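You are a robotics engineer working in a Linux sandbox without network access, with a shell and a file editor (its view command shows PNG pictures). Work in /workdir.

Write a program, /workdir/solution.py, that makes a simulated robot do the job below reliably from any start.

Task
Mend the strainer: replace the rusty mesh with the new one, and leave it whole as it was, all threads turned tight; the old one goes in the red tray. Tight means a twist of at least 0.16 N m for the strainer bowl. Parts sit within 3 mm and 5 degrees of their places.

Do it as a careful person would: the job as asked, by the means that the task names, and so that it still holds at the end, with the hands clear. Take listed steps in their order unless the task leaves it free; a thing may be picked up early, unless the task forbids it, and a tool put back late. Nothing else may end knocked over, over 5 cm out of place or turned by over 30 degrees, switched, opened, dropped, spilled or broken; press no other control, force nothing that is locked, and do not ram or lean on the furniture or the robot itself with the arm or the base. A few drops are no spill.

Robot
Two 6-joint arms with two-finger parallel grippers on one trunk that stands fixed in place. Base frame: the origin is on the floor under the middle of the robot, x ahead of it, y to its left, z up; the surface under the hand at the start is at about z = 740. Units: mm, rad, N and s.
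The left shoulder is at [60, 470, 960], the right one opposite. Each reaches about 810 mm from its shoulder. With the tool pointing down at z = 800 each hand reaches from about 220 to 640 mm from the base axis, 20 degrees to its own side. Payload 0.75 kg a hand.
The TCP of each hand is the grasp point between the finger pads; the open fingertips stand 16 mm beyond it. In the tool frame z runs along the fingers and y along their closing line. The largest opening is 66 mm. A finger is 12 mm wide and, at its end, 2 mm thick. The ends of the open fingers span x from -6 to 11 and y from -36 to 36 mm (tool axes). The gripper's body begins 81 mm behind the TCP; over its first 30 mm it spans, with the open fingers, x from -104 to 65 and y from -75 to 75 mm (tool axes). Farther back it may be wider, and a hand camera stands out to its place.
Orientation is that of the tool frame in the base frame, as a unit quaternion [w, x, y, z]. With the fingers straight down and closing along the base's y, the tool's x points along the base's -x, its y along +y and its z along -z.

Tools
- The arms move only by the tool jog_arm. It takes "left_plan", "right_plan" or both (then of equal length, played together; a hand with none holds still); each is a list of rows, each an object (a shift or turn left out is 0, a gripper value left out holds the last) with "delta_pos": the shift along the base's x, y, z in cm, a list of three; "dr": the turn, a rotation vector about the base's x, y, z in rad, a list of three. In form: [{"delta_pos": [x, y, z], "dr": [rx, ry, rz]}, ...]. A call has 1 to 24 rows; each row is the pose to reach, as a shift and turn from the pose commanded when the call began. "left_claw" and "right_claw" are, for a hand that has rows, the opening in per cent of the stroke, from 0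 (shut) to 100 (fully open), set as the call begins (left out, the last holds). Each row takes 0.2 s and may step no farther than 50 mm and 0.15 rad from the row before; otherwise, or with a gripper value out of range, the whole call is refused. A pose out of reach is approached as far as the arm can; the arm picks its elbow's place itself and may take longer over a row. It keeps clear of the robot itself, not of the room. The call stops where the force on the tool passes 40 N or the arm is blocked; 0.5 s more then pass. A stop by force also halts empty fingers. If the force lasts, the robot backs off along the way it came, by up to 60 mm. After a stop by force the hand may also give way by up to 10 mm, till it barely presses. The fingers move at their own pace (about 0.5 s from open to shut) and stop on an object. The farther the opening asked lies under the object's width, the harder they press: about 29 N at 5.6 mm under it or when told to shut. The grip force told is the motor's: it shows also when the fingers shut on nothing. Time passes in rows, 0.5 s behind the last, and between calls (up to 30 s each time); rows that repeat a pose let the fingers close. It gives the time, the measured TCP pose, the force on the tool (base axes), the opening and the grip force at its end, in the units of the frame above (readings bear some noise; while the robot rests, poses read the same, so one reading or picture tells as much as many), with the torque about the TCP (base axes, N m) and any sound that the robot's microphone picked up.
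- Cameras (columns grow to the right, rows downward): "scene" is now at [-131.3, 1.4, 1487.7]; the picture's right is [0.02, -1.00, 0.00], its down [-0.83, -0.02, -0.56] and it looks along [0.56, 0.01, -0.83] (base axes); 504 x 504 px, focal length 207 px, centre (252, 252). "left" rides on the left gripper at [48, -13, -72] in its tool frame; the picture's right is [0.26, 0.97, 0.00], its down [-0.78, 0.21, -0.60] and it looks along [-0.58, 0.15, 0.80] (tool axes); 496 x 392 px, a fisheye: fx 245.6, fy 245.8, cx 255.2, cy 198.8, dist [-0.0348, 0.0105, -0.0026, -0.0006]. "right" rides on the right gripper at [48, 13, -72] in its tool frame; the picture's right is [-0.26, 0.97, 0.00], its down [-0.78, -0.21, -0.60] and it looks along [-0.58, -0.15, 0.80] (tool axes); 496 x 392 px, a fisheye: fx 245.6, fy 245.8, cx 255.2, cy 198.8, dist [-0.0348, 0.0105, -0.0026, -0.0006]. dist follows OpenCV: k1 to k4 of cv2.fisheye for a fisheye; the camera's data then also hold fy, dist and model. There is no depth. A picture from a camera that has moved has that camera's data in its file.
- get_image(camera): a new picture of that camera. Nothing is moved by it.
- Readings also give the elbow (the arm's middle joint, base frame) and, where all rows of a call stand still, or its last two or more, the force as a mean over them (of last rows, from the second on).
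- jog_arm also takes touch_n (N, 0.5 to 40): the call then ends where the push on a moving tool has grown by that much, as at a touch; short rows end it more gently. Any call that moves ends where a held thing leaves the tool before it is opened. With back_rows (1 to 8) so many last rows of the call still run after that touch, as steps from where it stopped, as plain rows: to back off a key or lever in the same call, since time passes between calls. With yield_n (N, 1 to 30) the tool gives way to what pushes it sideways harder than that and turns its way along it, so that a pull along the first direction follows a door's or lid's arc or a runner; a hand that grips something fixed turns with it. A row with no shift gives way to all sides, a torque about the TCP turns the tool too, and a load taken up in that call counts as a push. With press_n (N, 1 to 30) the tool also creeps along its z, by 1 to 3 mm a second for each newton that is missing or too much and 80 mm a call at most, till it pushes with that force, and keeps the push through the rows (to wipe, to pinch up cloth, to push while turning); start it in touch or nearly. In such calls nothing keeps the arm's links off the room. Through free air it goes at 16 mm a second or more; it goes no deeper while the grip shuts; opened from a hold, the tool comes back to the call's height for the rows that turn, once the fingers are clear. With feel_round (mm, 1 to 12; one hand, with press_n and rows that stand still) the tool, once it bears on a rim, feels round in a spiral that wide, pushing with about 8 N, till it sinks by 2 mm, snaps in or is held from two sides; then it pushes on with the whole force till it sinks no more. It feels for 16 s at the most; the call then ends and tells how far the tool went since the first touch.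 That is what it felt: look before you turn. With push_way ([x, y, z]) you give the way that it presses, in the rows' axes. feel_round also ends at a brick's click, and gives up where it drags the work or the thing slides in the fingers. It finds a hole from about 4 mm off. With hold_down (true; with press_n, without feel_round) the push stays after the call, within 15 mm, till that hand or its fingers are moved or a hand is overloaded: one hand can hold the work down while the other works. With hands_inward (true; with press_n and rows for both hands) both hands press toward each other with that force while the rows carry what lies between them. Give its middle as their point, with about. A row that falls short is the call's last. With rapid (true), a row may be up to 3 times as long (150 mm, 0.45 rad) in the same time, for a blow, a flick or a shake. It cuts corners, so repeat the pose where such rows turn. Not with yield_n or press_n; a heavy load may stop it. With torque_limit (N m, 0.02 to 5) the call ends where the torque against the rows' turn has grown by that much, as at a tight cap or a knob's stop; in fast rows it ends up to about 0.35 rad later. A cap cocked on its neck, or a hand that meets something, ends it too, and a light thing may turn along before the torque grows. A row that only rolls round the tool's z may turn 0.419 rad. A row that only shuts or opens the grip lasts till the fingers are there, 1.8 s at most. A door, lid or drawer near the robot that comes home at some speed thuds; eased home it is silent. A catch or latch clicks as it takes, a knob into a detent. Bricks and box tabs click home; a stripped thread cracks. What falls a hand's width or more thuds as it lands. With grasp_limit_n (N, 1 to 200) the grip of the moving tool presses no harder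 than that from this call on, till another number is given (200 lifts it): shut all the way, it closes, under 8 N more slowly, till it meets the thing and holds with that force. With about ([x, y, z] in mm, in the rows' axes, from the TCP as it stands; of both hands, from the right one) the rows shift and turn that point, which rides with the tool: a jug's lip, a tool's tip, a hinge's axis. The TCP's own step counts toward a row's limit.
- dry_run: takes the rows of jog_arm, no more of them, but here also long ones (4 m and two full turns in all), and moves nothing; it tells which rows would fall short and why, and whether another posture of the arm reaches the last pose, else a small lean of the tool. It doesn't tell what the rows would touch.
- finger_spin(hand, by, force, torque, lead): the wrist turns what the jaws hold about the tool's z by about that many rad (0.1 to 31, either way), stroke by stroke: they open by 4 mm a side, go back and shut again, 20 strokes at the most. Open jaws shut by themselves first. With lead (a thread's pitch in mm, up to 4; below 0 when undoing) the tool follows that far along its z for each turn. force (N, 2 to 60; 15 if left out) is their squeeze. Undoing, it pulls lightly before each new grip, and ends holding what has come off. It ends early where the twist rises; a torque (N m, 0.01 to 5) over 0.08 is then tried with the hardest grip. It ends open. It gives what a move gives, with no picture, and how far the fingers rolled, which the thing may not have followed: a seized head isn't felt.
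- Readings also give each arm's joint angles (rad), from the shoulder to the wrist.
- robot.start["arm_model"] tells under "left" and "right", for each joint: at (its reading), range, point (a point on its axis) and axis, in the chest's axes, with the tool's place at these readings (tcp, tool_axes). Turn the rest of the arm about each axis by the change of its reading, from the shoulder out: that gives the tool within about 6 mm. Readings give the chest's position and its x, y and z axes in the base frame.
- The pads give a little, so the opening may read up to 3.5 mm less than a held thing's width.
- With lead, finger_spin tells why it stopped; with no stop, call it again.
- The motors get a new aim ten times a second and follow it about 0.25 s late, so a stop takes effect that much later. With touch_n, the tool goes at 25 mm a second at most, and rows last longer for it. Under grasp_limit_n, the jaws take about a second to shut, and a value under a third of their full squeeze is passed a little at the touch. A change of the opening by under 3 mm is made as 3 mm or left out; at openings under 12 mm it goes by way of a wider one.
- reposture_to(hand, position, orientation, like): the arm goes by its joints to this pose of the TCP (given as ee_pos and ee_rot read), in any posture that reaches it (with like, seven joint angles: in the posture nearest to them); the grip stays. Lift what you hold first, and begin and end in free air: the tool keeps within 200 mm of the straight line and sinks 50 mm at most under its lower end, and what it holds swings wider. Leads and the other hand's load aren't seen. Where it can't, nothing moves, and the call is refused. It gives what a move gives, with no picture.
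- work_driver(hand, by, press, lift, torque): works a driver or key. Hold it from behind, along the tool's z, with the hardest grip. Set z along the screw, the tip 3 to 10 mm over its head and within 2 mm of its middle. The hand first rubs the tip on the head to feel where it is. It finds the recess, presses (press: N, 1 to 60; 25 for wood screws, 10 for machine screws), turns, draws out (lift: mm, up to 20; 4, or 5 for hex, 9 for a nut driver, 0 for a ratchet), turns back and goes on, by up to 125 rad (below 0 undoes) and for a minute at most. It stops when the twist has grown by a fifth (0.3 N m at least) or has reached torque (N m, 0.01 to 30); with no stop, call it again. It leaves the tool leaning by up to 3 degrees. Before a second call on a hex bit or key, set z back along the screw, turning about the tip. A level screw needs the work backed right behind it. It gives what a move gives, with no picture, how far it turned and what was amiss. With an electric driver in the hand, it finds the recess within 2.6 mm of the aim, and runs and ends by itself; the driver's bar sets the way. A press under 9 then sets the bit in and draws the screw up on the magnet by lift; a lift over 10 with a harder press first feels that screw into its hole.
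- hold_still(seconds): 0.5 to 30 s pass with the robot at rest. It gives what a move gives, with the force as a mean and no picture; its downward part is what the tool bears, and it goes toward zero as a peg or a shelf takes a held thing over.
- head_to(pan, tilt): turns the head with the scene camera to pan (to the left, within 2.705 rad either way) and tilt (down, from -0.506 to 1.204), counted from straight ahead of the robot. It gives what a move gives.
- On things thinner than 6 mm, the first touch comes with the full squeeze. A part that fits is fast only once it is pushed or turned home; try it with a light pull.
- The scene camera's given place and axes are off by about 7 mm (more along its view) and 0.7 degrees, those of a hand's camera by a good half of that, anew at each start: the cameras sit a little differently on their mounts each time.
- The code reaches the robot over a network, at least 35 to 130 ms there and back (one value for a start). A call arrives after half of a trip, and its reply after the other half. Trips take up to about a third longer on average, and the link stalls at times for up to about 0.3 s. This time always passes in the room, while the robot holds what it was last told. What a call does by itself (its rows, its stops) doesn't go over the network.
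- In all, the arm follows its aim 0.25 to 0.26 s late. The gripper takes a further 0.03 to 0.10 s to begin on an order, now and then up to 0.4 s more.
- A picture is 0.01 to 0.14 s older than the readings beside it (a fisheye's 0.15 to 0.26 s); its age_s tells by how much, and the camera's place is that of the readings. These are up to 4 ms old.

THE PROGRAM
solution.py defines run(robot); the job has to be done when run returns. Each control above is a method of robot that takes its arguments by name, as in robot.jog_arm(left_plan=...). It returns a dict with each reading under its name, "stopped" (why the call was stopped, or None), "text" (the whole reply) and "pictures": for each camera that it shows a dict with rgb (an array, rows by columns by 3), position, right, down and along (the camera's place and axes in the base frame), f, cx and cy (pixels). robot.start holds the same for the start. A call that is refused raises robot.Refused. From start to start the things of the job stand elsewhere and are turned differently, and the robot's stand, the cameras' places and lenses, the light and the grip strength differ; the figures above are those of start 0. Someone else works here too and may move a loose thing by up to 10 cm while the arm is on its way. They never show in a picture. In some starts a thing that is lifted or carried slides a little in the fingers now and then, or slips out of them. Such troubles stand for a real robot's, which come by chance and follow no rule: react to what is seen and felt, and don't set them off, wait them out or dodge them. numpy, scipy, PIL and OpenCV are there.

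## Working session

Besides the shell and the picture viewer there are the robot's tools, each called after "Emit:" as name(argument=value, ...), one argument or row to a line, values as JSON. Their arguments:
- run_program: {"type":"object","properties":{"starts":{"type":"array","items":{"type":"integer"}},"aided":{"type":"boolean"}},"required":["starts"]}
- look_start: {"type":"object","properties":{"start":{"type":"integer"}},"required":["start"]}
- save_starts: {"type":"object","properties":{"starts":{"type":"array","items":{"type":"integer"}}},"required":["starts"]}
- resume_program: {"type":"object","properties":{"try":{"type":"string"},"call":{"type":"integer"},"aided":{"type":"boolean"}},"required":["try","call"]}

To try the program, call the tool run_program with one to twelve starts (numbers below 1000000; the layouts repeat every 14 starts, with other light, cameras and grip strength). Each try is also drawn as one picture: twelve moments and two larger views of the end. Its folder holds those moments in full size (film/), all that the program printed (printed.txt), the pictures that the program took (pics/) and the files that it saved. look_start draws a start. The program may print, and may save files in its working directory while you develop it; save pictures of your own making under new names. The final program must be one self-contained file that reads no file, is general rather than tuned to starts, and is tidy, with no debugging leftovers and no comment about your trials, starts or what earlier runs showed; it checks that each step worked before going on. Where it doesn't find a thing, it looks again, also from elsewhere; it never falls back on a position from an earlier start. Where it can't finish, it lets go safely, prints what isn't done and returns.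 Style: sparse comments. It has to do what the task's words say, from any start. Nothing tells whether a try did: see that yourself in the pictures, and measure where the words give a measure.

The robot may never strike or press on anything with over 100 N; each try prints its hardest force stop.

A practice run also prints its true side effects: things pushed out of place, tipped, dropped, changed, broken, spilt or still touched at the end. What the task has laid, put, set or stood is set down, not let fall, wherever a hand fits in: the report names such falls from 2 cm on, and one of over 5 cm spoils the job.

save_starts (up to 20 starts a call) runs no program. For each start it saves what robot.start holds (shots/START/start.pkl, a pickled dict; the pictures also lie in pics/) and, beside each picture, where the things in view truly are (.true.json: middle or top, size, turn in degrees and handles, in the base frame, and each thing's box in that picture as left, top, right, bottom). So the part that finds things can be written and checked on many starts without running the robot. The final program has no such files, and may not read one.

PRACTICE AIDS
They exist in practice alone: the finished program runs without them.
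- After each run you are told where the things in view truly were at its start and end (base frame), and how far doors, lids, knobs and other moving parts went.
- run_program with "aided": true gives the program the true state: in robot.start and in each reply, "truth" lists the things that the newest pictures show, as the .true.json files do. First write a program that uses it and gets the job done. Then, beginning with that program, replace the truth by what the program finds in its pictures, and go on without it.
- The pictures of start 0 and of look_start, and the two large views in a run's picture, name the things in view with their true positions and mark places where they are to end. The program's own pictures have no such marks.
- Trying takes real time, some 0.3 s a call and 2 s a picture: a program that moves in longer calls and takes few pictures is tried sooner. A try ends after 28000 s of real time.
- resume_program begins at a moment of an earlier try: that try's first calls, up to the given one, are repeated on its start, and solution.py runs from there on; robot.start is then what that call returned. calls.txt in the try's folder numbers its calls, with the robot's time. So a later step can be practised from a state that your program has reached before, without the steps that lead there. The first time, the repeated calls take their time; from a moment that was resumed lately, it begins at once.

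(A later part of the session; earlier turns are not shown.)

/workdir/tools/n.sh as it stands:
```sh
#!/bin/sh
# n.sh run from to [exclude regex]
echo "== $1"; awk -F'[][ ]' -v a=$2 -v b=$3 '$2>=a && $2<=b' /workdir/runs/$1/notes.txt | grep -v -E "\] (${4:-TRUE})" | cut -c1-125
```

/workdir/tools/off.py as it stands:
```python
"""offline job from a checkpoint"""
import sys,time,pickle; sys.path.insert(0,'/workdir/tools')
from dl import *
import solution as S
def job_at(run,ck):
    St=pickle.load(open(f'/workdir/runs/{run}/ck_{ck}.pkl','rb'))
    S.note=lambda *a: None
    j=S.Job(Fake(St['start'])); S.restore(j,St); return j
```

Emit:
run_program(
  starts=[340,341,342,343,344,345,346,347,348,349,350,351],
  aided=true,
)

```text
start 340: the program ran to its end; ended at 745 s after 487 calls; force stops 0; side effects: none; picture: runs/063_start340/film.png
truly, at the start (base frame, mm): strainer head middle [382.0, -98.0, 799.0], turned -92.0 degrees; new mesh middle [252.0, 197.0, 774.0], turned 95.0 degrees; strainer cover middle [382.0, -98.0, 856.0], turned -92.0 degrees; scrap top [266.0, -345.0, 744.0], turned -82.0 degrees; strainer board middle [291.0, 231.0, 744.0], turned -72.0 degrees; leaflet middle [648.0, 69.0, 873.0], turned -109.0 degrees; red tray middle [266.0, -345.0, 755.0], turned -82.0 degrees
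truly, at the end (base frame, mm): strainer head middle [382.0, -98.0, 799.0], turned -92.0 degrees; new mesh middle [382.0, -98.0, 824.0], turned 80.0 degrees; strainer cover middle [382.0, -98.0, 856.0], turned -92.0 degrees; rusty mesh middle [267.0, -345.0, 770.0], turned -108.0 degrees; scrap top [266.0, -345.0, 744.0], turned -82.0 degrees; red tray middle [266.0, -345.0, 755.0], turned -82.0 degrees; strainer board middle [291.0, 231.0, 744.0], turned -72.0 degrees; purple towel middle [511.0, 518.0, 768.0], its own corners [[477.0, 557.0, 775.0], [449.0, 487.0, 803.0], [600.0, 462.0, 786.0], [602.0, 582.0, 757.0]], 19% lying open; green linen box middle [510.0, 520.0, 775.0], turned -90.0 degrees; teal t-shirt middle [690.0, -513.0, 770.0], its own corners (two of the hem, then the upper outer ends) [[636.0, -529.0, 741.0], [648.0, -467.0, 741.0], [672.0, -417.0, 741.0], [735.0, -531.0, 741.0]], the middle of its top edge [678.0, -462.0, 773.0], 21% lying open; banded pack of pillowcases middle [278.0, -786.0, 967.0], turned 179.0 degrees; banded pack of pillowcases middle [278.0, -786.0, 932.0], turned -178.0 degrees; banded pack of pillowcases middle [277.0, -786.0, 897.0], turned -178.0 degrees
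[268] While pressing on the keeper: INJECTED SLIP.
[446] The bowl is tight at 0.58 N m.

start 341: the program ran to its end; ended at 846 s after 541 calls; force stops 0; side effects: none; picture: runs/063_start341/film.png
truly, at the start (base frame, mm): strainer head middle [359.0, -150.0, 799.0], turned -45.0 degrees; new mesh middle [373.0, 214.0, 774.0], turned 71.0 degrees; strainer cover middle [359.0, -150.0, 856.0], turned -45.0 degrees; scrap top [403.0, -370.0, 744.0], turned -100.0 degrees; red tray middle [403.0, -370.0, 755.0], turned -100.0 degrees; strainer board middle [462.0, 190.0, 744.0], turned -80.0 degrees
truly, at the end (base frame, mm): strainer head middle [359.0, -152.0, 799.0], turned -46.0 degrees; strainer cover middle [359.0, -152.0, 856.0], turned -3.0 degrees; rusty mesh middle [403.0, -370.0, 770.0], turned -75.0 degrees; scrap top [403.0, -370.0, 744.0], turned -100.0 degrees; red tray middle [403.0, -370.0, 755.0], turned -100.0 degrees; strainer board middle [462.0, 190.0, 744.0], turned -80.0 degrees; purple towel middle [611.0, 468.0, 768.0], its own corners [[577.0, 507.0, 775.0], [549.0, 437.0, 803.0], [700.0, 412.0, 786.0], [702.0, 532.0, 757.0]], 19% lying open; green linen box middle [610.0, 470.0, 775.0], turned -90.0 degrees
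[358] The bowl is tight at 0.59 N m.
[376] While pressing on the cover: INJECTED SLIP.
[426] While pressing on the cover: the cover is nowhere in sight.

start 342: the program ran to its end; ended at 653 s after 410 calls; force stops 0; side effects: wf keeper on the floor; picture: runs/063_start342/film.png
truly, at the start (base frame, mm): strainer head middle [438.0, -94.0, 799.0], turned -123.0 degrees; new mesh middle [432.0, 219.0, 774.0], turned -54.0 degrees; strainer cover middle [438.0, -94.0, 856.0], turned -123.0 degrees; scrap top [307.0, -320.0, 744.0], turned -92.0 degrees; red tray middle [307.0, -320.0, 755.0], turned -92.0 degrees; strainer board middle [479.0, 244.0, 744.0], turned -88.0 degrees
truly, at the end (base frame, mm): strainer head middle [436.0, -94.0, 799.0], turned -122.0 degrees; new mesh middle [336.0, 17.0, 766.0], turned -78.0 degrees; strainer bowl middle [628.0, -359.0, 786.0], turned 37.0 degrees; strainer cover middle [422.0, -257.0, 769.0], turned 79.0 degrees; rusty mesh middle [437.0, -94.0, 824.0], turned -122.0 degrees; scrap top [307.0, -320.0, 744.0], turned -92.0 degrees; red tray middle [307.0, -320.0, 755.0], turned -92.0 degrees; strainer board middle [479.0, 244.0, 744.0], turned -88.0 degrees; purple towel middle [611.0, 518.0, 768.0], its own corners [[577.0, 557.0, 775.0], [549.0, 487.0, 803.0], [700.0, 462.0, 786.0], [702.0, 582.0, 757.0]], 19% lying open; green linen box middle [610.0, 520.0, 775.0], turned -90.0 degrees; banded pack of pillowcases middle [378.0, -786.0, 967.0], turned 179.0 degrees; banded pack of pillowcases middle [378.0, -786.0, 932.0], turned -178.0 degrees; banded pack of pillowcases middle [377.0, -786.0, 897.0], turned -178.0 degrees
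[83] While taking off the cover: INJECTED SLIP.
[183] While taking off the keeper: INJECTED SLIP.
[228] While taking off the keeper: the keeper is nowhere in sight.
[270] While taking off the keeper: the keeper is nowhere in sight.
[318] While taking off the keeper: the keeper is nowhere in sight.
[361] While taking off the keeper: the keeper is nowhere in sight.
[407] While taking off the keeper: the keeper is nowhere in sight.
[410] NOT DONE taking off the keeper

start 343: the program ran to its end; ended at 698 s after 489 calls; force stops 0; side effects: none; picture: runs/063_start343/film.png
truly, at the start (base frame, mm): strainer head middle [493.0, -66.0, 799.0], turned -149.0 degrees; new mesh middle [424.0, 264.0, 774.0], turned -14.0 degrees; strainer cover middle [493.0, -66.0, 856.0], turned -149.0 degrees; scrap top [384.0, -363.0, 744.0], turned -111.0 degrees; red tray middle [384.0, -363.0, 755.0], turned -111.0 degrees; strainer board middle [476.0, 253.0, 744.0], turned -75.0 degrees
truly, at the end (base frame, mm): strainer head middle [479.0, -66.0, 799.0], turned -142.0 degrees; new mesh middle [479.0, -66.0, 824.0], turned -59.0 degrees; strainer cover middle [479.0, -66.0, 856.0], turned 88.0 degrees; rusty mesh middle [386.0, -362.0, 770.0], turned -168.0 degrees; scrap top [384.0, -363.0, 744.0], turned -111.0 degrees; red tray middle [384.0, -363.0, 755.0], turned -111.0 degrees; strainer board middle [476.0, 253.0, 744.0], turned -75.0 degrees; purple towel middle [611.0, 518.0, 768.0], its own corners [[577.0, 557.0, 775.0], [549.0, 487.0, 803.0], [700.0, 462.0, 786.0], [702.0, 582.0, 757.0]], 19% lying open; green linen box middle [610.0, 520.0, 775.0], turned -90.0 degrees; banded pack of pillowcases middle [378.0, -786.0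, 967.0], turned 179.0 degrees; banded pack of pillowcases middle [378.0, -786.0, 932.0], turned -178.0 degrees; banded pack of pillowcases middle [377.0, -786.0, 897.0], turned -178.0 degrees
[74] While taking off the cover: INJECTED SLIP.
[159] While taking off the bowl: INJECTED SLIP.
[187] While taking off the keeper: INJECTED SLIP.
[407] The bowl is tight at 0.72 N m.

start 344: the program ran to its end; ended at 938 s after 620 calls; force stops 0; side effects: none; picture: runs/063_start344/film.png
truly, at the start (base frame, mm): strainer head middle [377.0, -51.0, 799.0], turned -38.0 degrees; new mesh middle [413.0, 267.0, 774.0], turned 146.0 degrees; strainer cover middle [377.0, -51.0, 856.0], turned -38.0 degrees; scrap top [385.0, -307.0, 744.0], turned -100.0 degrees; red tray middle [385.0, -307.0, 755.0], turned -100.0 degrees; strainer board middle [440.0, 258.0, 744.0], turned -69.0 degrees
truly, at the end (base frame, mm): strainer head middle [377.0, -51.0, 799.0], turned -39.0 degrees; new mesh middle [378.0, -51.0, 824.0], turned 22.0 degrees; mesh keeper middle [377.0, -51.0, 859.0], turned -41.0 degrees; strainer bowl middle [377.0, -51.0, 845.0], turned 174.0 degrees; strainer cover middle [377.0, -51.0, 856.0], turned -82.0 degrees; rusty mesh middle [385.0, -308.0, 770.0], turned -65.0 degrees; scrap top [385.0, -307.0, 744.0], turned -100.0 degrees; red tray middle [385.0, -307.0, 755.0], turned -100.0 degrees; strainer board middle [440.0, 258.0, 744.0], turned -69.0 degrees; purple towel middle [611.0, 518.0, 768.0], its own corners [[577.0, 557.0, 775.0], [549.0, 487.0, 803.0], [700.0, 462.0, 786.0], [702.0, 582.0, 757.0]], 19% lying open; green linen box middle [610.0, 520.0, 775.0], turned -90.0 degrees; banded pack of pillowcases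 middle [378.0, -786.0, 967.0], turned 179.0 degrees; banded pack of pillowcases middle [378.0, -786.0, 932.0], turned -178.0 degrees; banded pack of pillowcases middle [377.0, -786.0, 897.0], turned -178.0 degrees
[33] While fetching the new mesh: the new mesh is not where it was.
[195] While taking off the keeper: the keeper does not come off.
[340] While screwing on the bowl: INJECTED SLIP.
[482] The bowl is tight at 0.63 N m.
[498] While pressing on the cover: INJECTED SLIP.

start 345: the program ran to its end; ended at 734 s after 493 calls; force stops 0; side effects: wf worn was dropped, not set down; picture: runs/063_start345/film.png
truly, at the start (base frame, mm): strainer head middle [443.0, -48.0, 799.0], turned -118.0 degrees; new mesh middle [411.0, 213.0, 774.0], turned 141.0 degrees; strainer cover middle [443.0, -48.0, 856.0], turned -118.0 degrees; scrap top [453.0, -400.0, 744.0], turned -103.0 degrees; red tray middle [453.0, -400.0, 755.0], turned -103.0 degrees; strainer board middle [524.0, 196.0, 744.0], turned -91.0 degrees
truly, at the end (base frame, mm): strainer head middle [441.0, -49.0, 799.0], turned -118.0 degrees; new mesh middle [441.0, -48.0, 824.0], turned 107.0 degrees; strainer cover middle [441.0, -49.0, 856.0], turned -119.0 degrees; rusty mesh middle [446.0, -427.0, 759.0], turned 77.0 degrees; scrap top [454.0, -395.0, 744.0], turned -103.0 degrees; red tray middle [454.0, -395.0, 755.0], turned -103.0 degrees; strainer board middle [524.0, 196.0, 744.0], turned -91.0 degrees; purple towel middle [661.0, 468.0, 768.0], its own corners [[627.0, 507.0, 775.0], [599.0, 437.0, 803.0], [750.0, 412.0, 786.0], [752.0, 532.0, 757.0]], 19% lying open; green linen box middle [660.0, 470.0, 775.0], turned -90.0 degrees
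[178] While taking off the keeper: INJECTED SLIP.
[207] While putting the rusty mesh in the tray: INJECTED SLIP.
[232] While putting the rusty mesh in the tray: the fingers missed the rusty mesh.
[260] While putting on the new mesh: INJECTED SLIP.
[448] The bowl is tight at 0.51 N m.

start 346: the program ran to its end; ended at 810 s after 324 calls; force stops 0; side effects: wf mesh on the floor; picture: runs/063_start346/film.png
truly, at the start (base frame, mm): strainer head middle [370.0, -12.0, 799.0], turned -114.0 degrees; new mesh middle [373.0, 277.0, 774.0], turned 6.0 degrees; strainer cover middle [370.0, -12.0, 856.0], turned -114.0 degrees; scrap top [419.0, -372.0, 744.0], turned -61.0 degrees; strainer board middle [396.0, 234.0, 744.0], turned -101.0 degrees; red tray middle [419.0, -372.0, 755.0], turned -61.0 degrees
truly, at the end (base frame, mm): strainer head middle [370.0, -12.0, 799.0], turned -114.0 degrees; strainer cover middle [370.0, -12.0, 856.0], turned -114.0 degrees; scrap top [419.0, -372.0, 744.0], turned -61.0 degrees; red tray middle [419.0, -372.0, 755.0], turned -61.0 degrees; strainer board middle [396.0, 234.0, 744.0], turned -101.0 degrees; banded pack of pillowcases middle [378.0, -786.0, 967.0], turned 179.0 degrees; banded pack of pillowcases middle [378.0, -786.0, 932.0], turned -178.0 degrees; banded pack of pillowcases middle [378.0, -786.0, 897.0], turned -178.0 degrees; purple towel middle [611.0, 519.0, 768.0], its own corners [[577.0, 558.0, 775.0], [549.0, 487.0, 803.0], [700.0, 463.0, 786.0], [702.0, 583.0, 757.0]], 19% lying open; green linen box middle [610.0, 520.0, 775.0], turned -90.0 degrees
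[48] While fetching the new mesh: INJECTED SLIP.
[103] While fetching the new mesh: the new mesh is nowhere in sight.
[148] While fetching the new mesh: the new mesh is nowhere in sight.
[199] While fetching the new mesh: the new mesh is nowhere in sight.
[263] While fetching the new mesh: the new mesh is nowhere in sight.
[322] While fetching the new mesh: the new mesh is nowhere in sight.
[324] NOT DONE fetching the new mesh

start 347: the program ran to its end; ended at 1014 s after 491 calls; force stops 0; side effects: none; picture: runs/063_start347/film.png
truly, at the start (base frame, mm): strainer head middle [391.0, -60.0, 799.0], turned -116.0 degrees; new mesh middle [356.0, 167.0, 774.0], turned 12.0 degrees; strainer cover middle [391.0, -60.0, 856.0], turned -116.0 degrees; scrap top [290.0, -352.0, 744.0], turned -94.0 degrees; strainer board middle [346.0, 236.0, 744.0], turned -82.0 degrees; red tray middle [290.0, -352.0, 755.0], turned -94.0 degrees; leaflet middle [687.0, -45.0, 873.0], turned -76.0 degrees
truly, at the end (base frame, mm): strainer head middle [391.0, -60.0, 799.0], turned -116.0 degrees; new mesh middle [185.0, 87.0, 754.0], turned 134.0 degrees; mesh keeper middle [540.0, -321.0, 748.0], turned -147.0 degrees; strainer bowl middle [342.0, -199.0, 786.0], turned 75.0 degrees; strainer cover middle [500.0, -200.0, 798.0], turned -135.0 degrees; rusty mesh middle [290.0, -351.0, 770.0], turned -142.0 degrees; scrap top [290.0, -352.0, 744.0], turned -94.0 degrees; red tray middle [290.0, -352.0, 755.0], turned -94.0 degrees; strainer board middle [346.0, 236.0, 744.0], turned -82.0 degrees; purple towel middle [561.0, 518.0, 768.0], its own corners [[527.0, 557.0, 775.0], [499.0, 487.0, 803.0], [650.0, 462.0, 786.0], [652.0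, 582.0, 757.0]], 19% lying open; green linen box middle [560.0, 520.0, 775.0], turned -90.0 degrees; banded pack of pillowcases middle [328.0, -786.0, 967.0], turned 179.0 degrees; banded pack of pillowcases middle [328.0, -786.0, 932.0], turned -178.0 degrees; banded pack of pillowcases middle [327.0, -786.0, 897.0], turned -178.0 degrees
[47] While fetching the new mesh: INJECTED SLIP.
[240] While putting on the new mesh: INJECTED SLIP.
[294] While putting on the new mesh: the new mesh is nowhere in sight.
[347] While putting on the new mesh: the new mesh is nowhere in sight.
[397] While putting on the new mesh: the new mesh is nowhere in sight.
[445] While putting on the new mesh: the new mesh is nowhere in sight.
[488] While putting on the new mesh: the new mesh is nowhere in sight.
[491] NOT DONE putting on the new mesh

start 348: the program ran to its end; ended at 608 s after 377 calls; force stops 0; side effects: wf keeper on the floor; picture: runs/063_start348/film.png
truly, at the start (base frame, mm): strainer head middle [305.0, -24.0, 799.0], turned -96.0 degrees; new mesh middle [263.0, 169.0, 774.0], turned 140.0 degrees; strainer cover middle [305.0, -24.0, 856.0], turned -96.0 degrees; scrap top [317.0, -357.0, 744.0], turned -52.0 degrees; strainer board middle [363.0, 238.0, 744.0], turned -88.0 degrees; leaflet middle [650.0, 7.0, 873.0], turned -84.0 degrees; red tray middle [317.0, -357.0, 755.0], turned -52.0 degrees
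truly, at the end (base frame, mm): strainer head middle [305.0, -24.0, 799.0], turned -96.0 degrees; new mesh middle [263.0, 169.0, 774.0], turned 140.0 degrees; strainer bowl middle [484.0, -309.0, 786.0], turned 63.0 degrees; strainer cover middle [478.0, -82.0, 769.0], turned -43.0 degrees; rusty mesh middle [305.0, -24.0, 824.0], turned -96.0 degrees; scrap top [317.0, -357.0, 744.0], turned -52.0 degrees; red tray middle [317.0, -357.0, 755.0], turned -52.0 degrees; strainer board middle [363.0, 238.0, 744.0], turned -88.0 degrees; purple towel middle [511.0, 518.0, 768.0], its own corners [[477.0, 557.0, 775.0], [449.0, 487.0, 803.0], [600.0, 462.0, 786.0], [602.0, 582.0, 757.0]], 19% lying open; green linen box middle [510.0, 520.0, 775.0], turned -90.0 degrees; banded pack of pillowcases middle [278.0, -786.0, 967.0], turned 179.0 degrees; banded pack of pillowcases middle [278.0, -786.0, 932.0], turned -178.0 degrees; teal t-shirt middle [690.0, -513.0, 770.0], its own corners (two of the hem, then the upper outer ends) [[636.0, -529.0, 741.0], [648.0, -467.0, 741.0], [672.0, -417.0, 741.0], [735.0, -531.0, 741.0]], the middle of its top edge [678.0, -462.0, 773.0], 21% lying open; banded pack of pillowcases middle [277.0, -786.0, 897.0], turned -178.0 degrees
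[63] While taking off the cover: INJECTED SLIP.
[154] While taking off the keeper: INJECTED SLIP.
[197] While taking off the keeper: the keeper is nowhere in sight.
[239] While taking off the keeper: the keeper is nowhere in sight.
[286] While taking off the keeper: the keeper is nowhere in sight.
[330] While taking off the keeper: the keeper is nowhere in sight.
[374] While taking off the keeper: the keeper is nowhere in sight.
[377] NOT DONE taking off the keeper

start 349: the program ran to its end; ended at 1291 s after 678 calls; force stops 0; side effects: wf cover on the floor; picture: runs/063_start349/film.png
truly, at the start (base frame, mm): strainer head middle [499.0, -131.0, 799.0], turned -59.0 degrees; new mesh middle [403.0, 60.0, 774.0], turned -58.0 degrees; strainer cover middle [499.0, -131.0, 856.0], turned -59.0 degrees; scrap top [468.0, -418.0, 744.0], turned -59.0 degrees; red tray middle [468.0, -418.0, 755.0], turned -59.0 degrees; strainer board middle [457.0, 138.0, 744.0], turned -92.0 degrees
truly, at the end (base frame, mm): strainer head middle [498.0, -131.0, 799.0], turned -59.0 degrees; new mesh middle [498.0, -131.0, 824.0], turned -76.0 degrees; mesh keeper middle [451.0, -43.0, 748.0], turned -43.0 degrees; strainer bowl middle [523.0, -578.0, 786.0], turned 158.0 degrees; rusty mesh middle [469.0, -419.0, 770.0], turned -90.0 degrees; scrap top [468.0, -419.0, 744.0], turned -59.0 degrees; red tray middle [468.0, -419.0, 755.0], turned -59.0 degrees; strainer board middle [457.0, 138.0, 744.0], turned -92.0 degrees; purple towel middle [661.0, 418.0, 768.0], its own corners [[627.0, 457.0, 775.0], [599.0, 387.0, 803.0], [750.0, 362.0, 786.0], [752.0, 482.0, 757.0]], 19% lying open; green linen box middle [660.0, 420.0, 775.0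], turned -90.0 degrees
[50] While taking off the cover: INJECTED SLIP.
[120] While taking off the bowl: INJECTED SLIP.
[154] While taking off the keeper: INJECTED SLIP.
[326] While pressing on the keeper: the keeper cannot be brought within the right hand's reach.
[402] While pressing on the keeper: the right arm was stopped: stopped in row 4 (right hand): the held thing left the tool; the commande
[509] While pressing on the keeper: the keeper cannot be brought within the right hand's reach.
[553] While pressing on the keeper: the keeper is nowhere in sight.
[639] While pressing on the keeper: the right arm was stopped: stopped in row 8 (right hand): the held thing left the tool; the commande
[675] While pressing on the keeper: the cover is nowhere in sight.
[678] NOT DONE pressing on the keeper

start 350: the program ran to its end; ended at 529 s after 305 calls; force stops 0; side effects: wf cover on the floor; picture: runs/063_start350/film.png
truly, at the start (base frame, mm): strainer head middle [438.0, -96.0, 799.0], turned -75.0 degrees; new mesh middle [422.0, 277.0, 774.0], turned 112.0 degrees; strainer cover middle [438.0, -96.0, 856.0], turned -75.0 degrees; scrap top [426.0, -339.0, 744.0], turned -69.0 degrees; red tray middle [426.0, -339.0, 755.0], turned -69.0 degrees; strainer board middle [460.0, 268.0, 744.0], turned -100.0 degrees
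truly, at the end (base frame, mm): strainer head middle [438.0, -96.0, 799.0], turned -74.0 degrees; new mesh middle [357.0, 55.0, 766.0], turned 85.0 degrees; mesh keeper middle [438.0, -96.0, 859.0], turned -74.0 degrees; strainer bowl middle [438.0, -96.0, 845.0], turned -74.0 degrees; strainer cover middle [224.0, 526.0, 29.0], turned -97.0 degrees; rusty mesh middle [438.0, -96.0, 824.0], turned -74.0 degrees; scrap top [426.0, -339.0, 744.0], turned -69.0 degrees; red tray middle [426.0, -339.0, 755.0], turned -69.0 degrees; strainer board middle [460.0, 268.0, 744.0], turned -100.0 degrees; purple towel middle [661.0, 519.0, 768.0], its own corners [[627.0, 558.0, 775.0], [599.0, 487.0, 803.0], [750.0, 463.0, 786.0], [752.0, 583.0, 757.0]], 19% lying open; green linen box middle [660.0, 520.0, 775.0], turned -90.0 degrees; banded pack of pillowcases middle [428.0, -786.0, 967.0], turned 179.0 degrees; banded pack of pillowcases middle [428.0, -786.0, 932.0], turned -178.0 degrees; banded pack of pillowcases middle [428.0, -786.0, 897.0], turned -178.0 degrees
[44] While fetching the new mesh: INJECTED SLIP.
[89] While taking off the cover: the right arm was stopped: stopped in row 5 (right hand): the held thing left the tool; the commanded 
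[128] While taking off the cover: the cover is nowhere in sight.
[172] While taking off the cover: the cover is nowhere in sight.
[215] While taking off the cover: the cover is nowhere in sight.
[258] While taking off the cover: the cover is nowhere in sight.
[302] While taking off the cover: the cover is nowhere in sight.
[305] NOT DONE taking off the cover

start 351: the program ran to its end; ended at 907 s after 541 calls; force stops 0; side effects: none; picture: runs/063_start351/film.png
truly, at the start (base frame, mm): strainer head middle [497.0, -147.0, 799.0], turned -165.0 degrees; new mesh middle [519.0, 122.0, 774.0], turned 180.0 degrees; strainer cover middle [497.0, -147.0, 856.0], turned -165.0 degrees; scrap top [419.0, -397.0, 744.0], turned -71.0 degrees; red tray middle [419.0, -397.0, 755.0], turned -71.0 degrees; strainer board middle [500.0, 188.0, 744.0], turned -89.0 degrees
truly, at the end (base frame, mm): strainer head middle [494.0, -147.0, 799.0], turned -164.0 degrees; new mesh middle [495.0, -147.0, 824.0], turned 52.0 degrees; strainer cover middle [494.0, -147.0, 856.0], turned 62.0 degrees; rusty mesh middle [419.0, -396.0, 770.0], turned 174.0 degrees; scrap top [419.0, -397.0, 744.0], turned -71.0 degrees; red tray middle [419.0, -397.0, 755.0], turned -71.0 degrees; strainer board middle [500.0, 188.0, 744.0], turned -89.0 degrees; purple towel middle [661.0, 468.0, 768.0], its own corners [[627.0, 507.0, 775.0], [599.0, 437.0, 803.0], [750.0, 412.0, 786.0], [752.0, 532.0, 757.0]], 19% lying open; green linen box middle [660.0, 470.0, 775.0], turned -90.0 degrees
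[50] While fetching the new mesh: INJECTED SLIP.
[113] While taking off the cover: INJECTED SLIP.
[180] While taking off the bowl: INJECTED SLIP.
[437] The bowl is tight at 0.72 N m.
[441] While pressing on the cover: the cover is not where it was.
```

```bash
cd /workdir; tools/n.sh 063_start349 150 680 'align\|held\|head\|down\|rel \|work\|pull\|press ' | grep -v "search.* 0\.[0-4][0-9]*$" | cut -c1-150 | awk '{k=$3} k!=p||/>>>|shift|erect|park/{print} {p=k}' | head -90
```

```text
[150 299s] INJECT slip keeper [350.7 -59.  863.8]
[151 300s] !! {'heard': 'thud'}
[154 305s] TRUE (mesh keeper (451.0 -43 748.0) -43 0)
[154 305s] >>> While taking off the keeper: INJECTED SLIP.
[159 313s] head [ 508.9 -130.2  739.3] [-0.2  0.2 57.3] 0.75 0.711
[159 313s] seated [ 2.5  1.5 -6.9] 0.489 0.445
[162 317s] search keeper [352.4 -57.5 819. ] [461.4 -40.5 739.7] [0. 0. 1.] 0.723
[165 320s] ===== putting the rusty mesh in the tray
[165 320s] grip rusty mesh 1 0.21 0
[168 324s] head [ 507.  -130.2  740.8] [ 0.3  0.4 57.3] 0.744 0.712
[168 324s] align [-1.4 -0.4 -2.4] 0.419
[170 327s] head [ 507.2 -130.   741.3] [ 0.3  0.3 57.3] 0.688 0.668
[170 327s] align [ 0.9 -1.9 -3.6] 0.314
[172 328s] head [ 507.  -130.2  741.3] [ 0.5  0.4 57.3] 0.714 0.701
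[172 328s] align [ 0.1 -0.1 -0.4] 0.396
[174 331s] gripped 28.7
[175 331s] held [10.6  0.4 48.8] [-11.9  -0.7 -56. ] 0.655
[175 331s] head [ 507.7 -129.6  740.9] [ 0.3  0.3 57.3] 0.699 0.663
[175 331s] rel rusty mesh [ 0.3  0.2 58.5]
[176 333s] pull 8 6.4
[177 333s] held [10.5  0.3 49.2] [-12.1  -0.6 -56. ] 0.625
[177 333s] head [ 507.6 -129.7  740.6] [ 0.   0.1 57.3] 0.728 0.7
[177 333s] rel rusty mesh [ 0.3 -0.2 64.9]
[178 335s] lifted 3
[179 338s] park [ 464.5 -409.7  744. ] 0 0.75 False
[181 342s] held [10.4  0.  48.7] [-11.8   0.  -56.1] 0.767
[181 342s] tray [ 476.7 -418.8  740.3] 0.599 0.559 1
[183 345s] held [10.5 -0.  48.6] [-12.   0. -56.] 0.779
[184 347s] down 18 -0.241
[191 355s] rusty mesh [ 477.7 -419.1  745.7] [ 0.2  0.4 57.3] 0.783 0.777
[191 355s] ===== putting on the new mesh
[191 355s] grip new mesh 1 0.35 0
[194 362s] new mesh [413.5  63.1 749.5] [-0.5 -0.4 57.3] 0.749 0.729
[194 362s] align [ -3.4  -2.2 -13.3] 0.742
[196 364s] new mesh [413.8  62.4 749.7] [-0.5 -0.2 57.3] 0.749 0.727
[196 364s] align [-0.3  1.4  6.7] 0.441
[198 366s] new mesh [413.2  62.8 750.6] [-0.4 -0.4 57.3] 0.748 0.712
[198 366s] align [-2.5 -0.9 -5.4] 0.449
[200 368s] new mesh [413.2  62.8 750.4] [-0.  -0.2 57.3] 0.747 0.721
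[200 368s] align [-0.   1.4  1.9] 0.415
[202 370s] new mesh [412.9  62.5 750.5] [-0.1 -0.3 57.3] 0.704 0.652
[202 370s] align [-0.7 -1.5 -1.3] 0.34
[204 371s] new mesh [413.1  62.5 750.3] [-0.2 -0.  57.3] 0.728 0.679
[204 371s] align [0.3 1.1 2.1] 0.24
[206 372s] new mesh [412.6  62.1 750.7] [-0.  -0.2 57.3] 0.761 0.728
[206 372s] align [-1.   0.5  0.9] 0.317
[208 375s] gripped 28.9
[209 375s] held [14.5  0.8 47.5] [-19.6  -1.4 -53.8] 0.71
[213 382s] head [ 508.  -129.7  740. ] [-0.1  0.  57.3] 0.753 0.727
[213 382s] rel new mesh [  1.5  -0.  134.2]
[213 382s] align [ 0.7 -1.3 -3.2] 0.242
[215 384s] held [14.4  0.5 47.8] [-19.8  -1.  -53.8] 0.76
[215 384s] head [ 507.8 -129.8  740. ] [-0.   0.  57.3] 0.748 0.717
[215 384s] rel new mesh [  1.1   0.3 131.6]
[215 384s] align [ 0.9 -0.8 -0.6] 0.182
[217 387s] held [14.5  0.7 47.8] [-19.9  -1.3 -53.7] 0.738
[217 387s] head [ 507.6 -129.8  741. ] [ 0.   0.2 57.3] 0.764 0.756
[217 387s] rel new mesh [-1.2 -0.9 73.3]
[217 387s] align [-1.4  0.6 -0. ] 0.206
[219 388s] held [14.6  0.6 47.9] [-20.   -1.2 -53.7] 0.752
[219 388s] head [ 507.9 -129.9  741. ] [-0.1  0.2 57.3] 0.772 0.747
[219 388s] rel new mesh [ 0.8 -0.4 72.9]
[219 388s] align [ 0.1 -0.9  0.4] 0.258
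[220 390s] work 62.3 0 63
[221 390s] held [15.3  0.9 47.2] [-20.4  -1.3 -53.5] 0.75
[221 390s] head [ 508.  -129.9  741.1] [-0.   0.1 57.3] 0.73 0.7
[221 390s] rel new mesh [ 0.4  1.  63.3]
[222 392s] work 55 0 58.6
[223 392s] held [14.8  0.3 47.9] [-20.7  -0.8 -53.4] 0.736
[223 392s] head [ 507.8 -129.8  741. ] [-0.   0.2 57.3] 0.739 0.714
[223 392s] rel new mesh [-0.7 -0.5 58.2]
[227 396s] stack 0.77 0.696
[227 396s] head [ 507.7 -129.8  741.1] [ 0.4 -0.1 57.3] 0.77 0.752
[227 396s] ===== pressing on the keeper
[227 396s] shift keeper -0.18 left
[227 396s] shift cover 1 right
[227 396s] grip cover 1 0.28 0
[230 426s] cover [ 368.5 -220.8  741.3] [ 0.   0.1 57.3] 0.831 0.828
[230 426s] align [-0.3 -0.2 -8.2] 0.35
[232 428s] cover [ 368.5 -220.7  741.9] [ 0.   0.1 57.3] 0.799 0.779
[232 428s] align [ 2.  -0.2  0.3] 0.383
[234 430s] cover [ 368.6 -220.5  741.5] [ 0.1  0.  57.3] 0.78 0.756
[234 430s] align [ 0.4  1.  -0.1] 0.393
[236 432s] gripped 20.3
[237 432s] held [ 31.1   0.6 118. ] [-15.7  -0.3 -55.1] 0.769
[238 434s] park [ 410. -260.  740.] 0 0.75 False
[240 438s] held [ 31.3   0.8 117.9] [-15.7  -0.5 -55.1] 0.734
[241 440s] down 18 -0.064
[248 448s] cover [ 411.9 -258.8  740.9] [ 0.1  0.1 57.3] 0.807 0.78
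[248 448s] shift keeper -0.18 left
```

```bash
cd /workdir && grep -h -A1 "INJECT slip" runs/063_*/notes.txt | grep -v "^--" | cut -c1-120 | paste - - | sed 's/\[[0-9]* [0-9]*s\]//g'; grep -H -B1 "!!.*left the tool" runs/0[3-6]*/notes.txt | grep -v "^--" | cut -c1-125
```

```text
 INJECT slip keeper [ 470.7 -377.1  863.2]	 !! {'heard': 'thud'}
 INJECT slip cover [309.5  -3.7 861. ]	 !! {'heard': 'thud'}
 INJECT slip cover [ 492.5 -181.3  925.2]	 !! {'heard': 'thud'}
 INJECT slip keeper [355.4 -93.9 895.8]	 !! {'heard': 'thud, thud, thud'}
 INJECT slip cover [ 483.7 -107.4  922.9]	 TRUE (strainer cover (641.0 -176.0 769.0) -2 90)
 INJECT slip bowl [ 383.8 -134.9  901.1]	 !! {'heard': 'thud'}
 INJECT slip keeper [ 503.8 -206.9  893.2]	 !! {'heard': 'thud'}
 INJECT slip bowl [ 311.1 -159.7  839.4]	 !! {'heard': 'thud'}
 INJECT slip cover [ 452.7 -108.5  927. ]	 !! {'heard': 'thud'}
 INJECT slip keeper [ 629.8 -319.1  896.5]	 !! {'heard': 'thud'}
 INJECT slip rusty mesh [ 439.8 -356.7  896.5]	 !! {'heard': 'thud'}
 INJECT slip new mesh [353.8  34.7 895.8]	 !! {'heard': 'thud'}
 INJECT slip new mesh [328.6 -16.9 947.5]	 !! {'heard': 'thud'}
 INJECT slip new mesh [385.7 102.5 945.9]	 !! {'heard': 'thud'}
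 INJECT slip new mesh [368.2  -4.  895.3]	 !! {'heard': 'thud'}
 INJECT slip cover [ 426.5 -153.7  926.5]	 !! {'heard': 'thud'}
 INJECT slip keeper [300.8 -89.5 894.3]	 !! {'heard': 'thud'}
 INJECT slip cover [ 368.9 -220.9  924.9]	 !! {'heard': 'thud'}
 INJECT slip bowl [ 533.1 -190.3  899.6]	 !! {'heard': 'thud'}
 INJECT slip keeper [350.7 -59.  863.8]	 !! {'heard': 'thud'}
 INJECT slip new mesh [409.4 249.5 838.1]	 !! {'heard': 'thud'}
 INJECT slip new mesh [471.3  48.3 843.1]	 !! {'heard': 'thud'}
 INJECT slip cover [ 548.8 -238.1  923.1]	 !! {'heard': 'thud'}
 INJECT slip bowl [ 531.2 -211.3  901.1]	 !! {'heard': 'thud'}
runs/031_start113/notes.txt-[169 275s] park [ 650. -420.  740.] 0 0.75
runs/031_start113/notes.txt:[170 278s] !! {'stopped': 'stopped in row 5 (right hand): the held thing left the tool; the comma
runs/033_start140/notes.txt-[65 124s] rel cover [ 0.3  0.2 63.4] [ 1.  -0.2]
runs/033_start140/notes.txt:[66 127s] !! {'stopped': 'stopped in row 9 (right hand): the held thing left the tool; the comman
runs/033_start142/notes.txt-[134 238s] rel bowl [-2.3  0.6 71.7] [ 0.3 -0.3]
runs/033_start142/notes.txt:[135 240s] !! {'stopped': 'stopped in row 6 (right hand): the held thing left the tool; the comma
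runs/034_start147/notes.txt-[140 232s] rel bowl [-3.7 -1.3 72.5] [0.7 0.1]
runs/034_start147/notes.txt:[141 235s] !! {'stopped': 'stopped in row 8 (right hand): the held thing left the tool; the comma
runs/034_start147/notes.txt-[257 410s] park [ 510. -480.  740.] 0.7 0.75 False
runs/034_start147/notes.txt:[258 412s] !! {'stopped': 'stopped in row 5 (right hand): the held thing left the tool; the comma
runs/035_start201/notes.txt-[278 433s] held [17.2  0.5 62.9] [-15.9  -0.4 -55. ] 0.577
runs/035_start201/notes.txt:[280 440s] !! {'stopped': 'stopped in row 12 (right hand): the held thing left the tool; the comm
runs/036_start212/notes.txt-[136 253s] rel bowl [-1.  -0.3 73.4] [0.2 0.2]
runs/036_start212/notes.txt:[137 257s] !! {'stopped': 'stopped in row 13 (right hand): the held thing left the tool; the comm
runs/036_start222/notes.txt-[303 471s] held [16.5 -0.8 65.1] [-15.6   0.7 -55.1] 0.638
runs/036_start222/notes.txt:[305 475s] !! {'stopped': 'stopped in row 4 (right hand): the held thing left the tool; the comma
runs/036_start222/notes.txt-[324 519s] held [46.7 -0.6 44.4] [-47.   -0.1 -32.7] 0.647
runs/036_start222/notes.txt:[325 521s] !! {'stopped': 'stopped in row 6 (right hand): the held thing left the tool; the comma
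runs/041_start319/notes.txt-[77 150s] rel cover [ 1.6 -0.1 65.1]
runs/041_start319/notes.txt:[78 152s] !! {'stopped': 'stopped in row 8 (right hand): the held thing left the tool; the comman
runs/046_start347/notes.txt-[76 128s] rel cover [ 1.3  0.2 65. ]
runs/046_start347/notes.txt:[77 131s] !! {'stopped': 'stopped in row 11 (right hand): the held thing left the tool; the comma
runs/046_start347/notes.txt-[397 542s] held [ 31.   -1.5 117.9] [-15.7   0.8 -55.1] 0.657
runs/046_start347/notes.txt:[398 544s] !! {'stopped': 'stopped in row 5 (right hand): the held thing left the tool; the comma
runs/052_start346/notes.txt-[71 138s] park [ 490. -140.  740.] 0 0.75 False
runs/052_start346/notes.txt:[72 142s] !! {'stopped': 'stopped in row 11 (right hand): the held thing left the tool; the comma
runs/055_start365/notes.txt-[64 138s] park [ 570. -300.  740.] 0 0.75 False
runs/055_start365/notes.txt:[65 142s] !! {'stopped': 'stopped in row 7 (right hand): the held thing left the tool; the comman
runs/055_start368/notes.txt-[158 271s] park [310.  60. 740.] 0 0.75 False
runs/055_start368/notes.txt:[159 276s] !! {'stopped': 'stopped in row 5 (right hand): the held thing left the tool; the comma
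runs/055_start370/notes.txt-[147 248s] rel bowl [-0.8  0.6 72.6]
runs/055_start370/notes.txt:[148 251s] !! {'stopped': 'stopped in row 9 (right hand): the held thing left the tool; the comma
runs/060_start399/notes.txt-[112 180s] squeeze 7.4 44
runs/060_start399/notes.txt:[113 182s] !! {'stopped': 'stopped in row 3 (right hand): the held thing left the tool; the comma
runs/061_start401/notes.txt-[69 157s] park [ 550. -180.  740.] 0 0.75 False
runs/061_start401/notes.txt:[70 160s] !! {'stopped': 'stopped in row 5 (right hand): the held thing left the tool; the comman
runs/061_start407/notes.txt-[394 611s] rel cover [  0.7  -0.2 120.1]
runs/061_start407/notes.txt:[395 614s] !! {'stopped': 'stopped in row 7 (right hand): the held thing left the tool; the comma
runs/063_start349/notes.txt-[401 761s] park [ 370. -160.  740.] 0 0.75 False
runs/063_start349/notes.txt:[402 763s] !! {'stopped': 'stopped in row 4 (right hand): the held thing left the tool; the comma
runs/063_start349/notes.txt-[638 1236s] park [ 350. -100.  740.] 0 0.75 False
runs/063_start349/notes.txt:[639 1240s] !! {'stopped': 'stopped in row 8 (right hand): the held thing left the tool; the comm
runs/063_start350/notes.txt-[88 206s] park [ 570. -260.  740.] 0 0.75 False
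runs/063_start350/notes.txt:[89 209s] !! {'stopped': 'stopped in row 5 (right hand): the held thing left the tool; the comman
```

```bash
cd /workdir && grep -h "TRUE\|>>>\|search\|erect\|shift" runs/063_start341/notes.txt | grep -v "strainer head" | cut -c1-130 | tail -32; echo; grep -h "TRUE\|>>>\|search\|erect\|shift\|\] cover" runs/063_start351/notes.txt | grep -v "strainer head" | cut -c1-130 | awk '{k=$3} k!=p||/>>>|search|erect|park/{print} {p=k}'; ls runs/063_start347/film | head -20
```

```text
[27 55s] search new mesh [340. 230. 740.] [390.1 205.3 746.2] [-0.  0.  1.] 0.775
[30 62s] search new mesh [390.  206.  772.3] [386.7 208.8 749.7] [-0.  0.  1.] 0.863
[30 62s] shift new mesh 0.991 left
[358 549s] >>> The bowl is tight at 0.59 N m.
[376 572s] TRUE (strainer cover (223.0 -100.0 771.0) -92 111)
[376 572s] >>> While pressing on the cover: INJECTED SLIP.
[382 580s] search cover [310.2  -3.9 981.7] [ 281.6 -132.   791.2] [-0.8  0.5 -0.4] 0.644
[385 584s] search cover [ 234.4 -105.7  770.1] [ 287.7 -133.5  784.9] [-0.9  0.4 -0.1] 0.485
[389 593s] search cover [340.  60. 740.] [0. 0. 0.] [0. 0. 1.] 0
[393 600s] search cover [340. -70. 740.] [ 280.6 -132.3  790.8] [-0.8  0.5 -0.3] 0.709
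[396 605s] search cover [ 232.9 -106.2  770.7] [ 286.4 -124.   766.7] [-0.9  0.3  0.1] 0.482
[400 614s] search cover [520.  60. 740.] [ 632.5 -181.6  740.1] [-0. -0.  1.] 0.204
[404 622s] search cover [520. -70. 740.] [ 667.  -238.4  769.3] [ 0.9 -0.4 -0. ] 0.111
[407 626s] search cover [ 340. -230.  740.] [ 212.3 -151.7  762.4] [ 0.  1. -0.] 0.469
[411 633s] search cover [340. 230. 740.] [0. 0. 0.] [0. 0. 1.] 0
[415 639s] search cover [ 520. -230.  740.] [ 848.6 -260.8  767.6] [-1. -0. -0.] 0.356
[419 646s] search cover [520. 230. 740.] [0. 0. 0.] [0. 0. 1.] 0
[423 652s] search cover [ 340. -400.  740.] [ 249.  -198.5  783.6] [0.3 0.9 0. ] 0.359
[426 656s] search cover [ 520. -400.  740.] [ 648.6 -269.6  770. ] [1.  0.3 0. ] 0.307
[426 656s] >>> While pressing on the cover: the cover is nowhere in sight.
[435 671s] search cover [266.   36.7 981.7] [ 233.9 -220.6  768.4] [ 0.4  0.9 -0. ] 0.397
[439 680s] search cover [295.8 -29.5 740. ] [ 281.5 -132.7  790.4] [-0.8  0.5 -0.4] 0.684
[442 684s] search cover [ 234.1 -106.2  770.1] [ 287.5 -133.6  784. ] [-0.9  0.4 -0.1] 0.503
[445 689s] search cover [ 236.  -108.3  775.7] [ 281.4 -131.9  790.3] [-0.8  0.5 -0.3] 0.706
[445 689s] erect cover right 0.837 ((42 56) -0.3 0 0.28)
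[464 723s] erect cover left 2.47 ((112 20.4) 0.62 0 0)

[27 54s] search new mesh [340. 230. 740.] [545.  107.9 740.3] [ 0. -0.  1.] 0.664
[30 62s] search new mesh [545.2 107.7 766.5] [527.7 117.  751.7] [-0. -0.  1.] 0.837
[30 62s] shift new mesh 1 left
[50 117s] TRUE (new mesh (485.0 33 755.0) -133.0 90)
[50 117s] >>> While fetching the new mesh: INJECTED SLIP.
[60 136s] search new mesh [431.1   0.6 874.6] [476.9  46.9 755.7] [ 0.7 -0.7  0. ] 0.663
[63 144s] search new mesh [496.1  29.2 755.9] [476.2  44.9 756.2] [ 0.7 -0.7  0. ] 0.703
[63 144s] erect new mesh left 2.15 ((38 28.8) 0.62 0 -0.28)
[113 244s] TRUE (strainer cover (448.0 -254.0 769.0) -75 90)
[113 244s] >>> While taking off the cover: INJECTED SLIP.
[119 252s] search cover [ 575.2 -292.7  984.3] [ 513.4 -244.7  769. ] [-1.  -0.3  0. ] 0.79
[122 257s] search cover [ 457.4 -259.9  769.9] [ 513.8 -244.8  768.4] [-1.  -0.3  0. ] 0.8
[180 356s] TRUE (strainer bowl (606.0 -258.0 765.0) -173.0 90)
[180 356s] >>> While taking off the bowl: INJECTED SLIP.
[186 365s] search bowl [ 561.2 -270.8  943.7] [ 609.7 -219.2  765.4] [ 0.1 -1.  -0. ] 0.658
[189 382s] search bowl [ 615.6 -265.3  765.2] [ 609.9 -219.7  765.6] [ 0.1 -1.  -0. ] 0.668
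[299 545s] erect bowl right 2.31 ((54 48.8) 0.62 0 0.28)
[437 736s] >>> The bowl is tight at 0.72 N m.
[437 736s] erect cover right 2.26 ((112 20.4) 0.62 0 0.28)
[441 746s] cover [ 506.  -250.6  778.5] [-55.3 -14.8  -2.7] 0.268 0.165
[441 746s] >>> While pressing on the cover: the cover is not where it was.
[450 763s] search cover [ 457.7 -259.7  769. ] [ 516.4 -278.6  768.8] [-1.  -0.2  0. ] 0.815
[453 768s] search cover [ 460.  -292.3  768.8] [ 515.8 -278.8  769.2] [-1.  -0.2  0. ] 0.805
[453 768s] erect cover right 1.99 ((42 56) 0 3.14 0)
[456 773s] cover [ 515.2 -279.6  768.9] [-55.6 -13.7   0.9] 0.849 0.838
[474 803s] erect cover right 2.29 ((112 20.4) 0.62 0 -0.28)
[478 815s] cover [ 614.9 -266.8  770.6] [-22.2 -52.8  -0.1] 0.828 0.792
00_0s.png
01_33s.png
02_93s.png
03_129s.png
04_183s.png
05_259s.png
06_322s.png
07_429s.png
08_599s.png
09_748s.png
10_875s.png
11_1014s.png
```

```bash
cd /workdir && cat tools/plan.py | sed -n 1,40p; grep -h "shift\|>>>\|grip \|park" runs/063_start349/notes.txt | sed -n 14,50p | cut -c1-110
```

```text
"""offline test of make_handy planning for fallen parts (no vision, ideal moves)"""
import sys; sys.path.insert(0,'/workdir/tools')
from off import *
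import math
real_q=S.Arm.q.fget
S.Arm.q=property(lambda a: a._q if hasattr(a,'_q') else real_q(a))
S.Arm.follow=lambda a,path,free=True: setattr(a,'_q',path[-1])
S.Arm.grip=lambda a,w: None; S.Arm.relax=lambda a: None
LOG=[]
def pick(j,arm,part,grip):
    j.travel(arm,arm.in_reach(S.shifted(grip(part.T),60*S.Z))); arm.move(grip(part.T)); arm.held,arm.grasp,arm.span=part,S.inverse(arm.tool)@part.T,part.span; LOG.append(arm.side[0]+'%.0f'%np.degrees(np.arccos(-arm.grasp[2,2])))
def set_down(j,arm,place,swing):
    part=arm.held; j.travel(arm,j.resting_at(arm,place+35*S.Z,swing)); arm.move(j.resting_at(arm,place,swing)); laid=j.lays(arm); j.release(arm)
    if not laid: part.T=S.pose(place)
    else:
        rest=part.rests[-1]; m=part.middle; T=S.pose(R=S.turn((S.bearing(part.T[:3,2])-S.bearing(rest[:3,2]))*S.Z))@rest; part.T=S.shifted(T,S.at_height(m-S.apply(T,part.height/2*S.Z),0))
S.Handler.pick=pick; S.Handler.set_down=set_down
def pick_fake(j,arm,part,grip): pick(j,arm,part,grip)
rng=np.random.default_rng(int(sys.argv[1])); bad=n=0; import glob
for run in sorted(glob.glob('/workdir/runs/035_*'))[int(sys.argv[1])%2::2]:
    run=run.split('/')[-1]; cks=sorted(int(f.split('_')[-1][:-4]) for f in glob.glob(f'/workdir/runs/{run}/ck_*')); out=[]
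    for t in range(int(sys.argv[2])):
        k=rng.integers(8,12 if len(cks)>11 else 11); j=job_at(run,cks[k]); part=[j.new,j.keeper,j.bowl,j.cover][k-8]; up=rng.random()<.4; p0=part.T[:3,3]
        for _ in range(300):
            p=S.at_height(p0,740)+(rng.uniform(60,100) if up else rng.uniform(30,170))*S.heading(rng.uniform(-3.14,3.14))
            T=S.pose(R=S.turn(rng.uniform(-3,3)*S.Z))@part.rests[0 if up else -1]; part.T=S.shifted(T,S.at_height(p-S.apply(T,part.height/2*S.Z),0))
            pts=S.apply(part.T,S.on_axis(0,part.height)); g=np.clip(np.rint((p-j.ground.CORNER)[:2]/5).astype(int),0,[135,279])
            if pts[:,0].min()>max(185,j.ground.front-35) and j.ground.open_at(p[None])[0] and (j.ground.depth[g[0],g[1]]>50 or p[1]>100) and all(np.hypot(*(pts-c)[:,:2].T).min()>r+part.radius-8 for c,r,_ in j.obstacles(part)): break
        LOG.clear(); T0=part.T
        try: j.make_handy(part); j.pick_upright(j.right,part,j.head_places(part)); r=''
        except S.Trouble as e: r=' XX '+str(e)[:40]+' %s d%.0f ax%s'%(np.round(p[:2]),S.flat(p-j.H[:3,3]),np.round(T0[:3,2],1)); bad+=1
        n+=1
        if r or len(LOG)>3: out.append(part.name[:3]+':'+','.join(LOG)+r)
    print(run,' | '.join(out),flush=True)
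print(bad,n)
[227 396s] shift cover 1 right
[227 396s] grip cover 1 0.28 0
[238 434s] park [ 410. -260.  740.] 0 0.75 False
[248 448s] shift keeper -0.18 left
[248 448s] shift cover 1 right
[248 448s] grip cover 1 0.28 0
[259 473s] park [ 370. -160.  740.] 0 0.75 False
[269 488s] shift keeper -0.18 left
[269 488s] shift cover 1 right
[269 488s] grip cover 1 0.28 0
[278 524s] park [ 370. -300.  740.] 0 0.75 False
[288 540s] shift keeper -0.18 left
[288 540s] shift cover 1 right
[288 540s] grip cover 1 0.28 0
[297 563s] park [ 350. -360.  740.] 0 0.75 False
[307 577s] shift keeper -0.18 left
[307 577s] shift cover 1 right
[307 577s] grip cover 1 0.28 0
[316 599s] park [ 370. -560.  740.] 0 0.75 False
[326 614s] >>> While pressing on the keeper: the keeper cannot be brought within the right hand's reach.
[337 630s] shift keeper -0.146 left
[362 668s] park [ 390. -260.  740.] 0.7 0.75 False
[372 687s] shift keeper -0.146 left
[372 687s] shift bowl 1 right
[372 687s] grip bowl 1 0.21 0
[383 713s] park [ 370. -220.  740.] 0 0.75 False
[392 726s] shift keeper -0.146 left
[392 726s] shift bowl 1 right
[392 726s] grip bowl 1 0.28 0
[401 761s] park [ 370. -160.  740.] 0 0.75 False
[402 763s] >>> While pressing on the keeper: the right arm was stopped: stopped in row 4 (right hand): the hel
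[413 789s] shift keeper -0.137 left
[413 789s] shift bowl 1 right
[413 789s] grip bowl 1 0.28 0
[422 830s] park [ 370. -160.  740.] 0 0.75 False
[432 844s] shift keeper -0.137 left
[432 844s] shift bowl 1 right
```

```bash
cd /workdir && grep -h "TRUE\|>>>\|search" runs/063_start347/notes.txt | grep -v "strainer head" | cut -c1-130 | sed -n 7,26p; python3 - <<'E'
import cv2,numpy as np,glob
run='063_start347'
calls=[l.split() for l in open(f'/workdir/runs/{run}/calls.txt')]
gets=[int(c[0]) for c in calls if c[3]=='get_image']
pics=sorted(p for p in glob.glob(f'/workdir/runs/{run}/pics/*.png') if '/000_' not in p)
ims=[]
for g,p in zip(gets,pics):
    if 240<=g<=262:
        im=cv2.resize(cv2.imread(p),(496,392)); cv2.putText(im,str(g),(5,20),0,.7,(0,255,255),2); ims.append(im)
ims=ims[:6]
cv2.imwrite('/tmp/v.png',np.vstack([np.hstack(ims[k:k+3]) for k in range(0,len(ims),3)]))
E
```

```text
[240 408s] TRUE (new mesh (185.0 87 754.0) 134.0 90)
[240 408s] >>> While putting on the new mesh: INJECTED SLIP.
[248 417s] search new mesh [396.3 -57.4 919.3] [ 424.  -157.5  750.8] [-0.8 -0.6 -0. ] 0.355
[251 424s] search new mesh [340. -70. 740.] [369.7  22.8 759.4] [ 0.9 -0.4 -0. ] 0.431
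[254 432s] search new mesh [520. -70. 740.] [ 424.1 -102.8  776.9] [-0.4 -0.9  0. ] 0.512
[257 439s] search new mesh [ 412.8 -126.4  777. ] [ 669.3 -120.5  740.6] [0. 0. 1.] 0.457
[261 451s] search new mesh [340.  60. 740.] [391.   45.7 770.6] [-0.5 -0.9  0. ] 0.444
[264 459s] search new mesh [520.  60. 740.] [629.9 -68.3 732.3] [-0. -0.  1.] 0.446
[268 471s] search new mesh [ 340. -230.  740.] [ 363.5 -131.6  754.9] [0. 0. 1.] 0.385
[271 478s] search new mesh [ 520. -230.  740.] [ 357.8 -240.9  739.4] [ 0.1 -0.   1. ] 0.4
[275 489s] search new mesh [340. 230. 740.] [349.1  57.2 769.3] [ 0.9 -0.4 -0. ] 0.364
[278 497s] search new mesh [520. 230. 740.] [693.9 111.3 760.1] [ 1.  -0.3  0. ] 0.407
[282 507s] search new mesh [ 340. -400.  740.] [ 326.3 -362.5  764.3] [-0. -1. -0.] 0.522
[285 513s] search new mesh [ 325.3 -388.6  764. ] [ 327.3 -359.3  760.7] [-0.1 -1.   0. ] 0.517
[288 519s] search new mesh [ 325.9 -385.5  760.8] [ 327.8 -363.3  759.1] [-0.1 -1.   0. ] 0.45
[291 526s] search new mesh [ 520. -400.  740.] [ 316.8 -238.4  752.6] [ 1.  0. -0.] 0.516
[294 534s] search new mesh [ 343.  -238.1  752.4] [ 382.7 -288.1  752.9] [ 0. -1.  0.] 0.39
[294 534s] >>> While putting on the new mesh: the new mesh is nowhere in sight.
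[302 548s] search new mesh [352.  -16.9 919.3] [355.3 -83.  772.8] [-0.3 -1.  -0. ] 0.556
[305 555s] search new mesh [ 347.3 -107.9  772.4] [ 529.9 -210.5  754.4] [-0.7 -0.8 -0. ] 0.406
```

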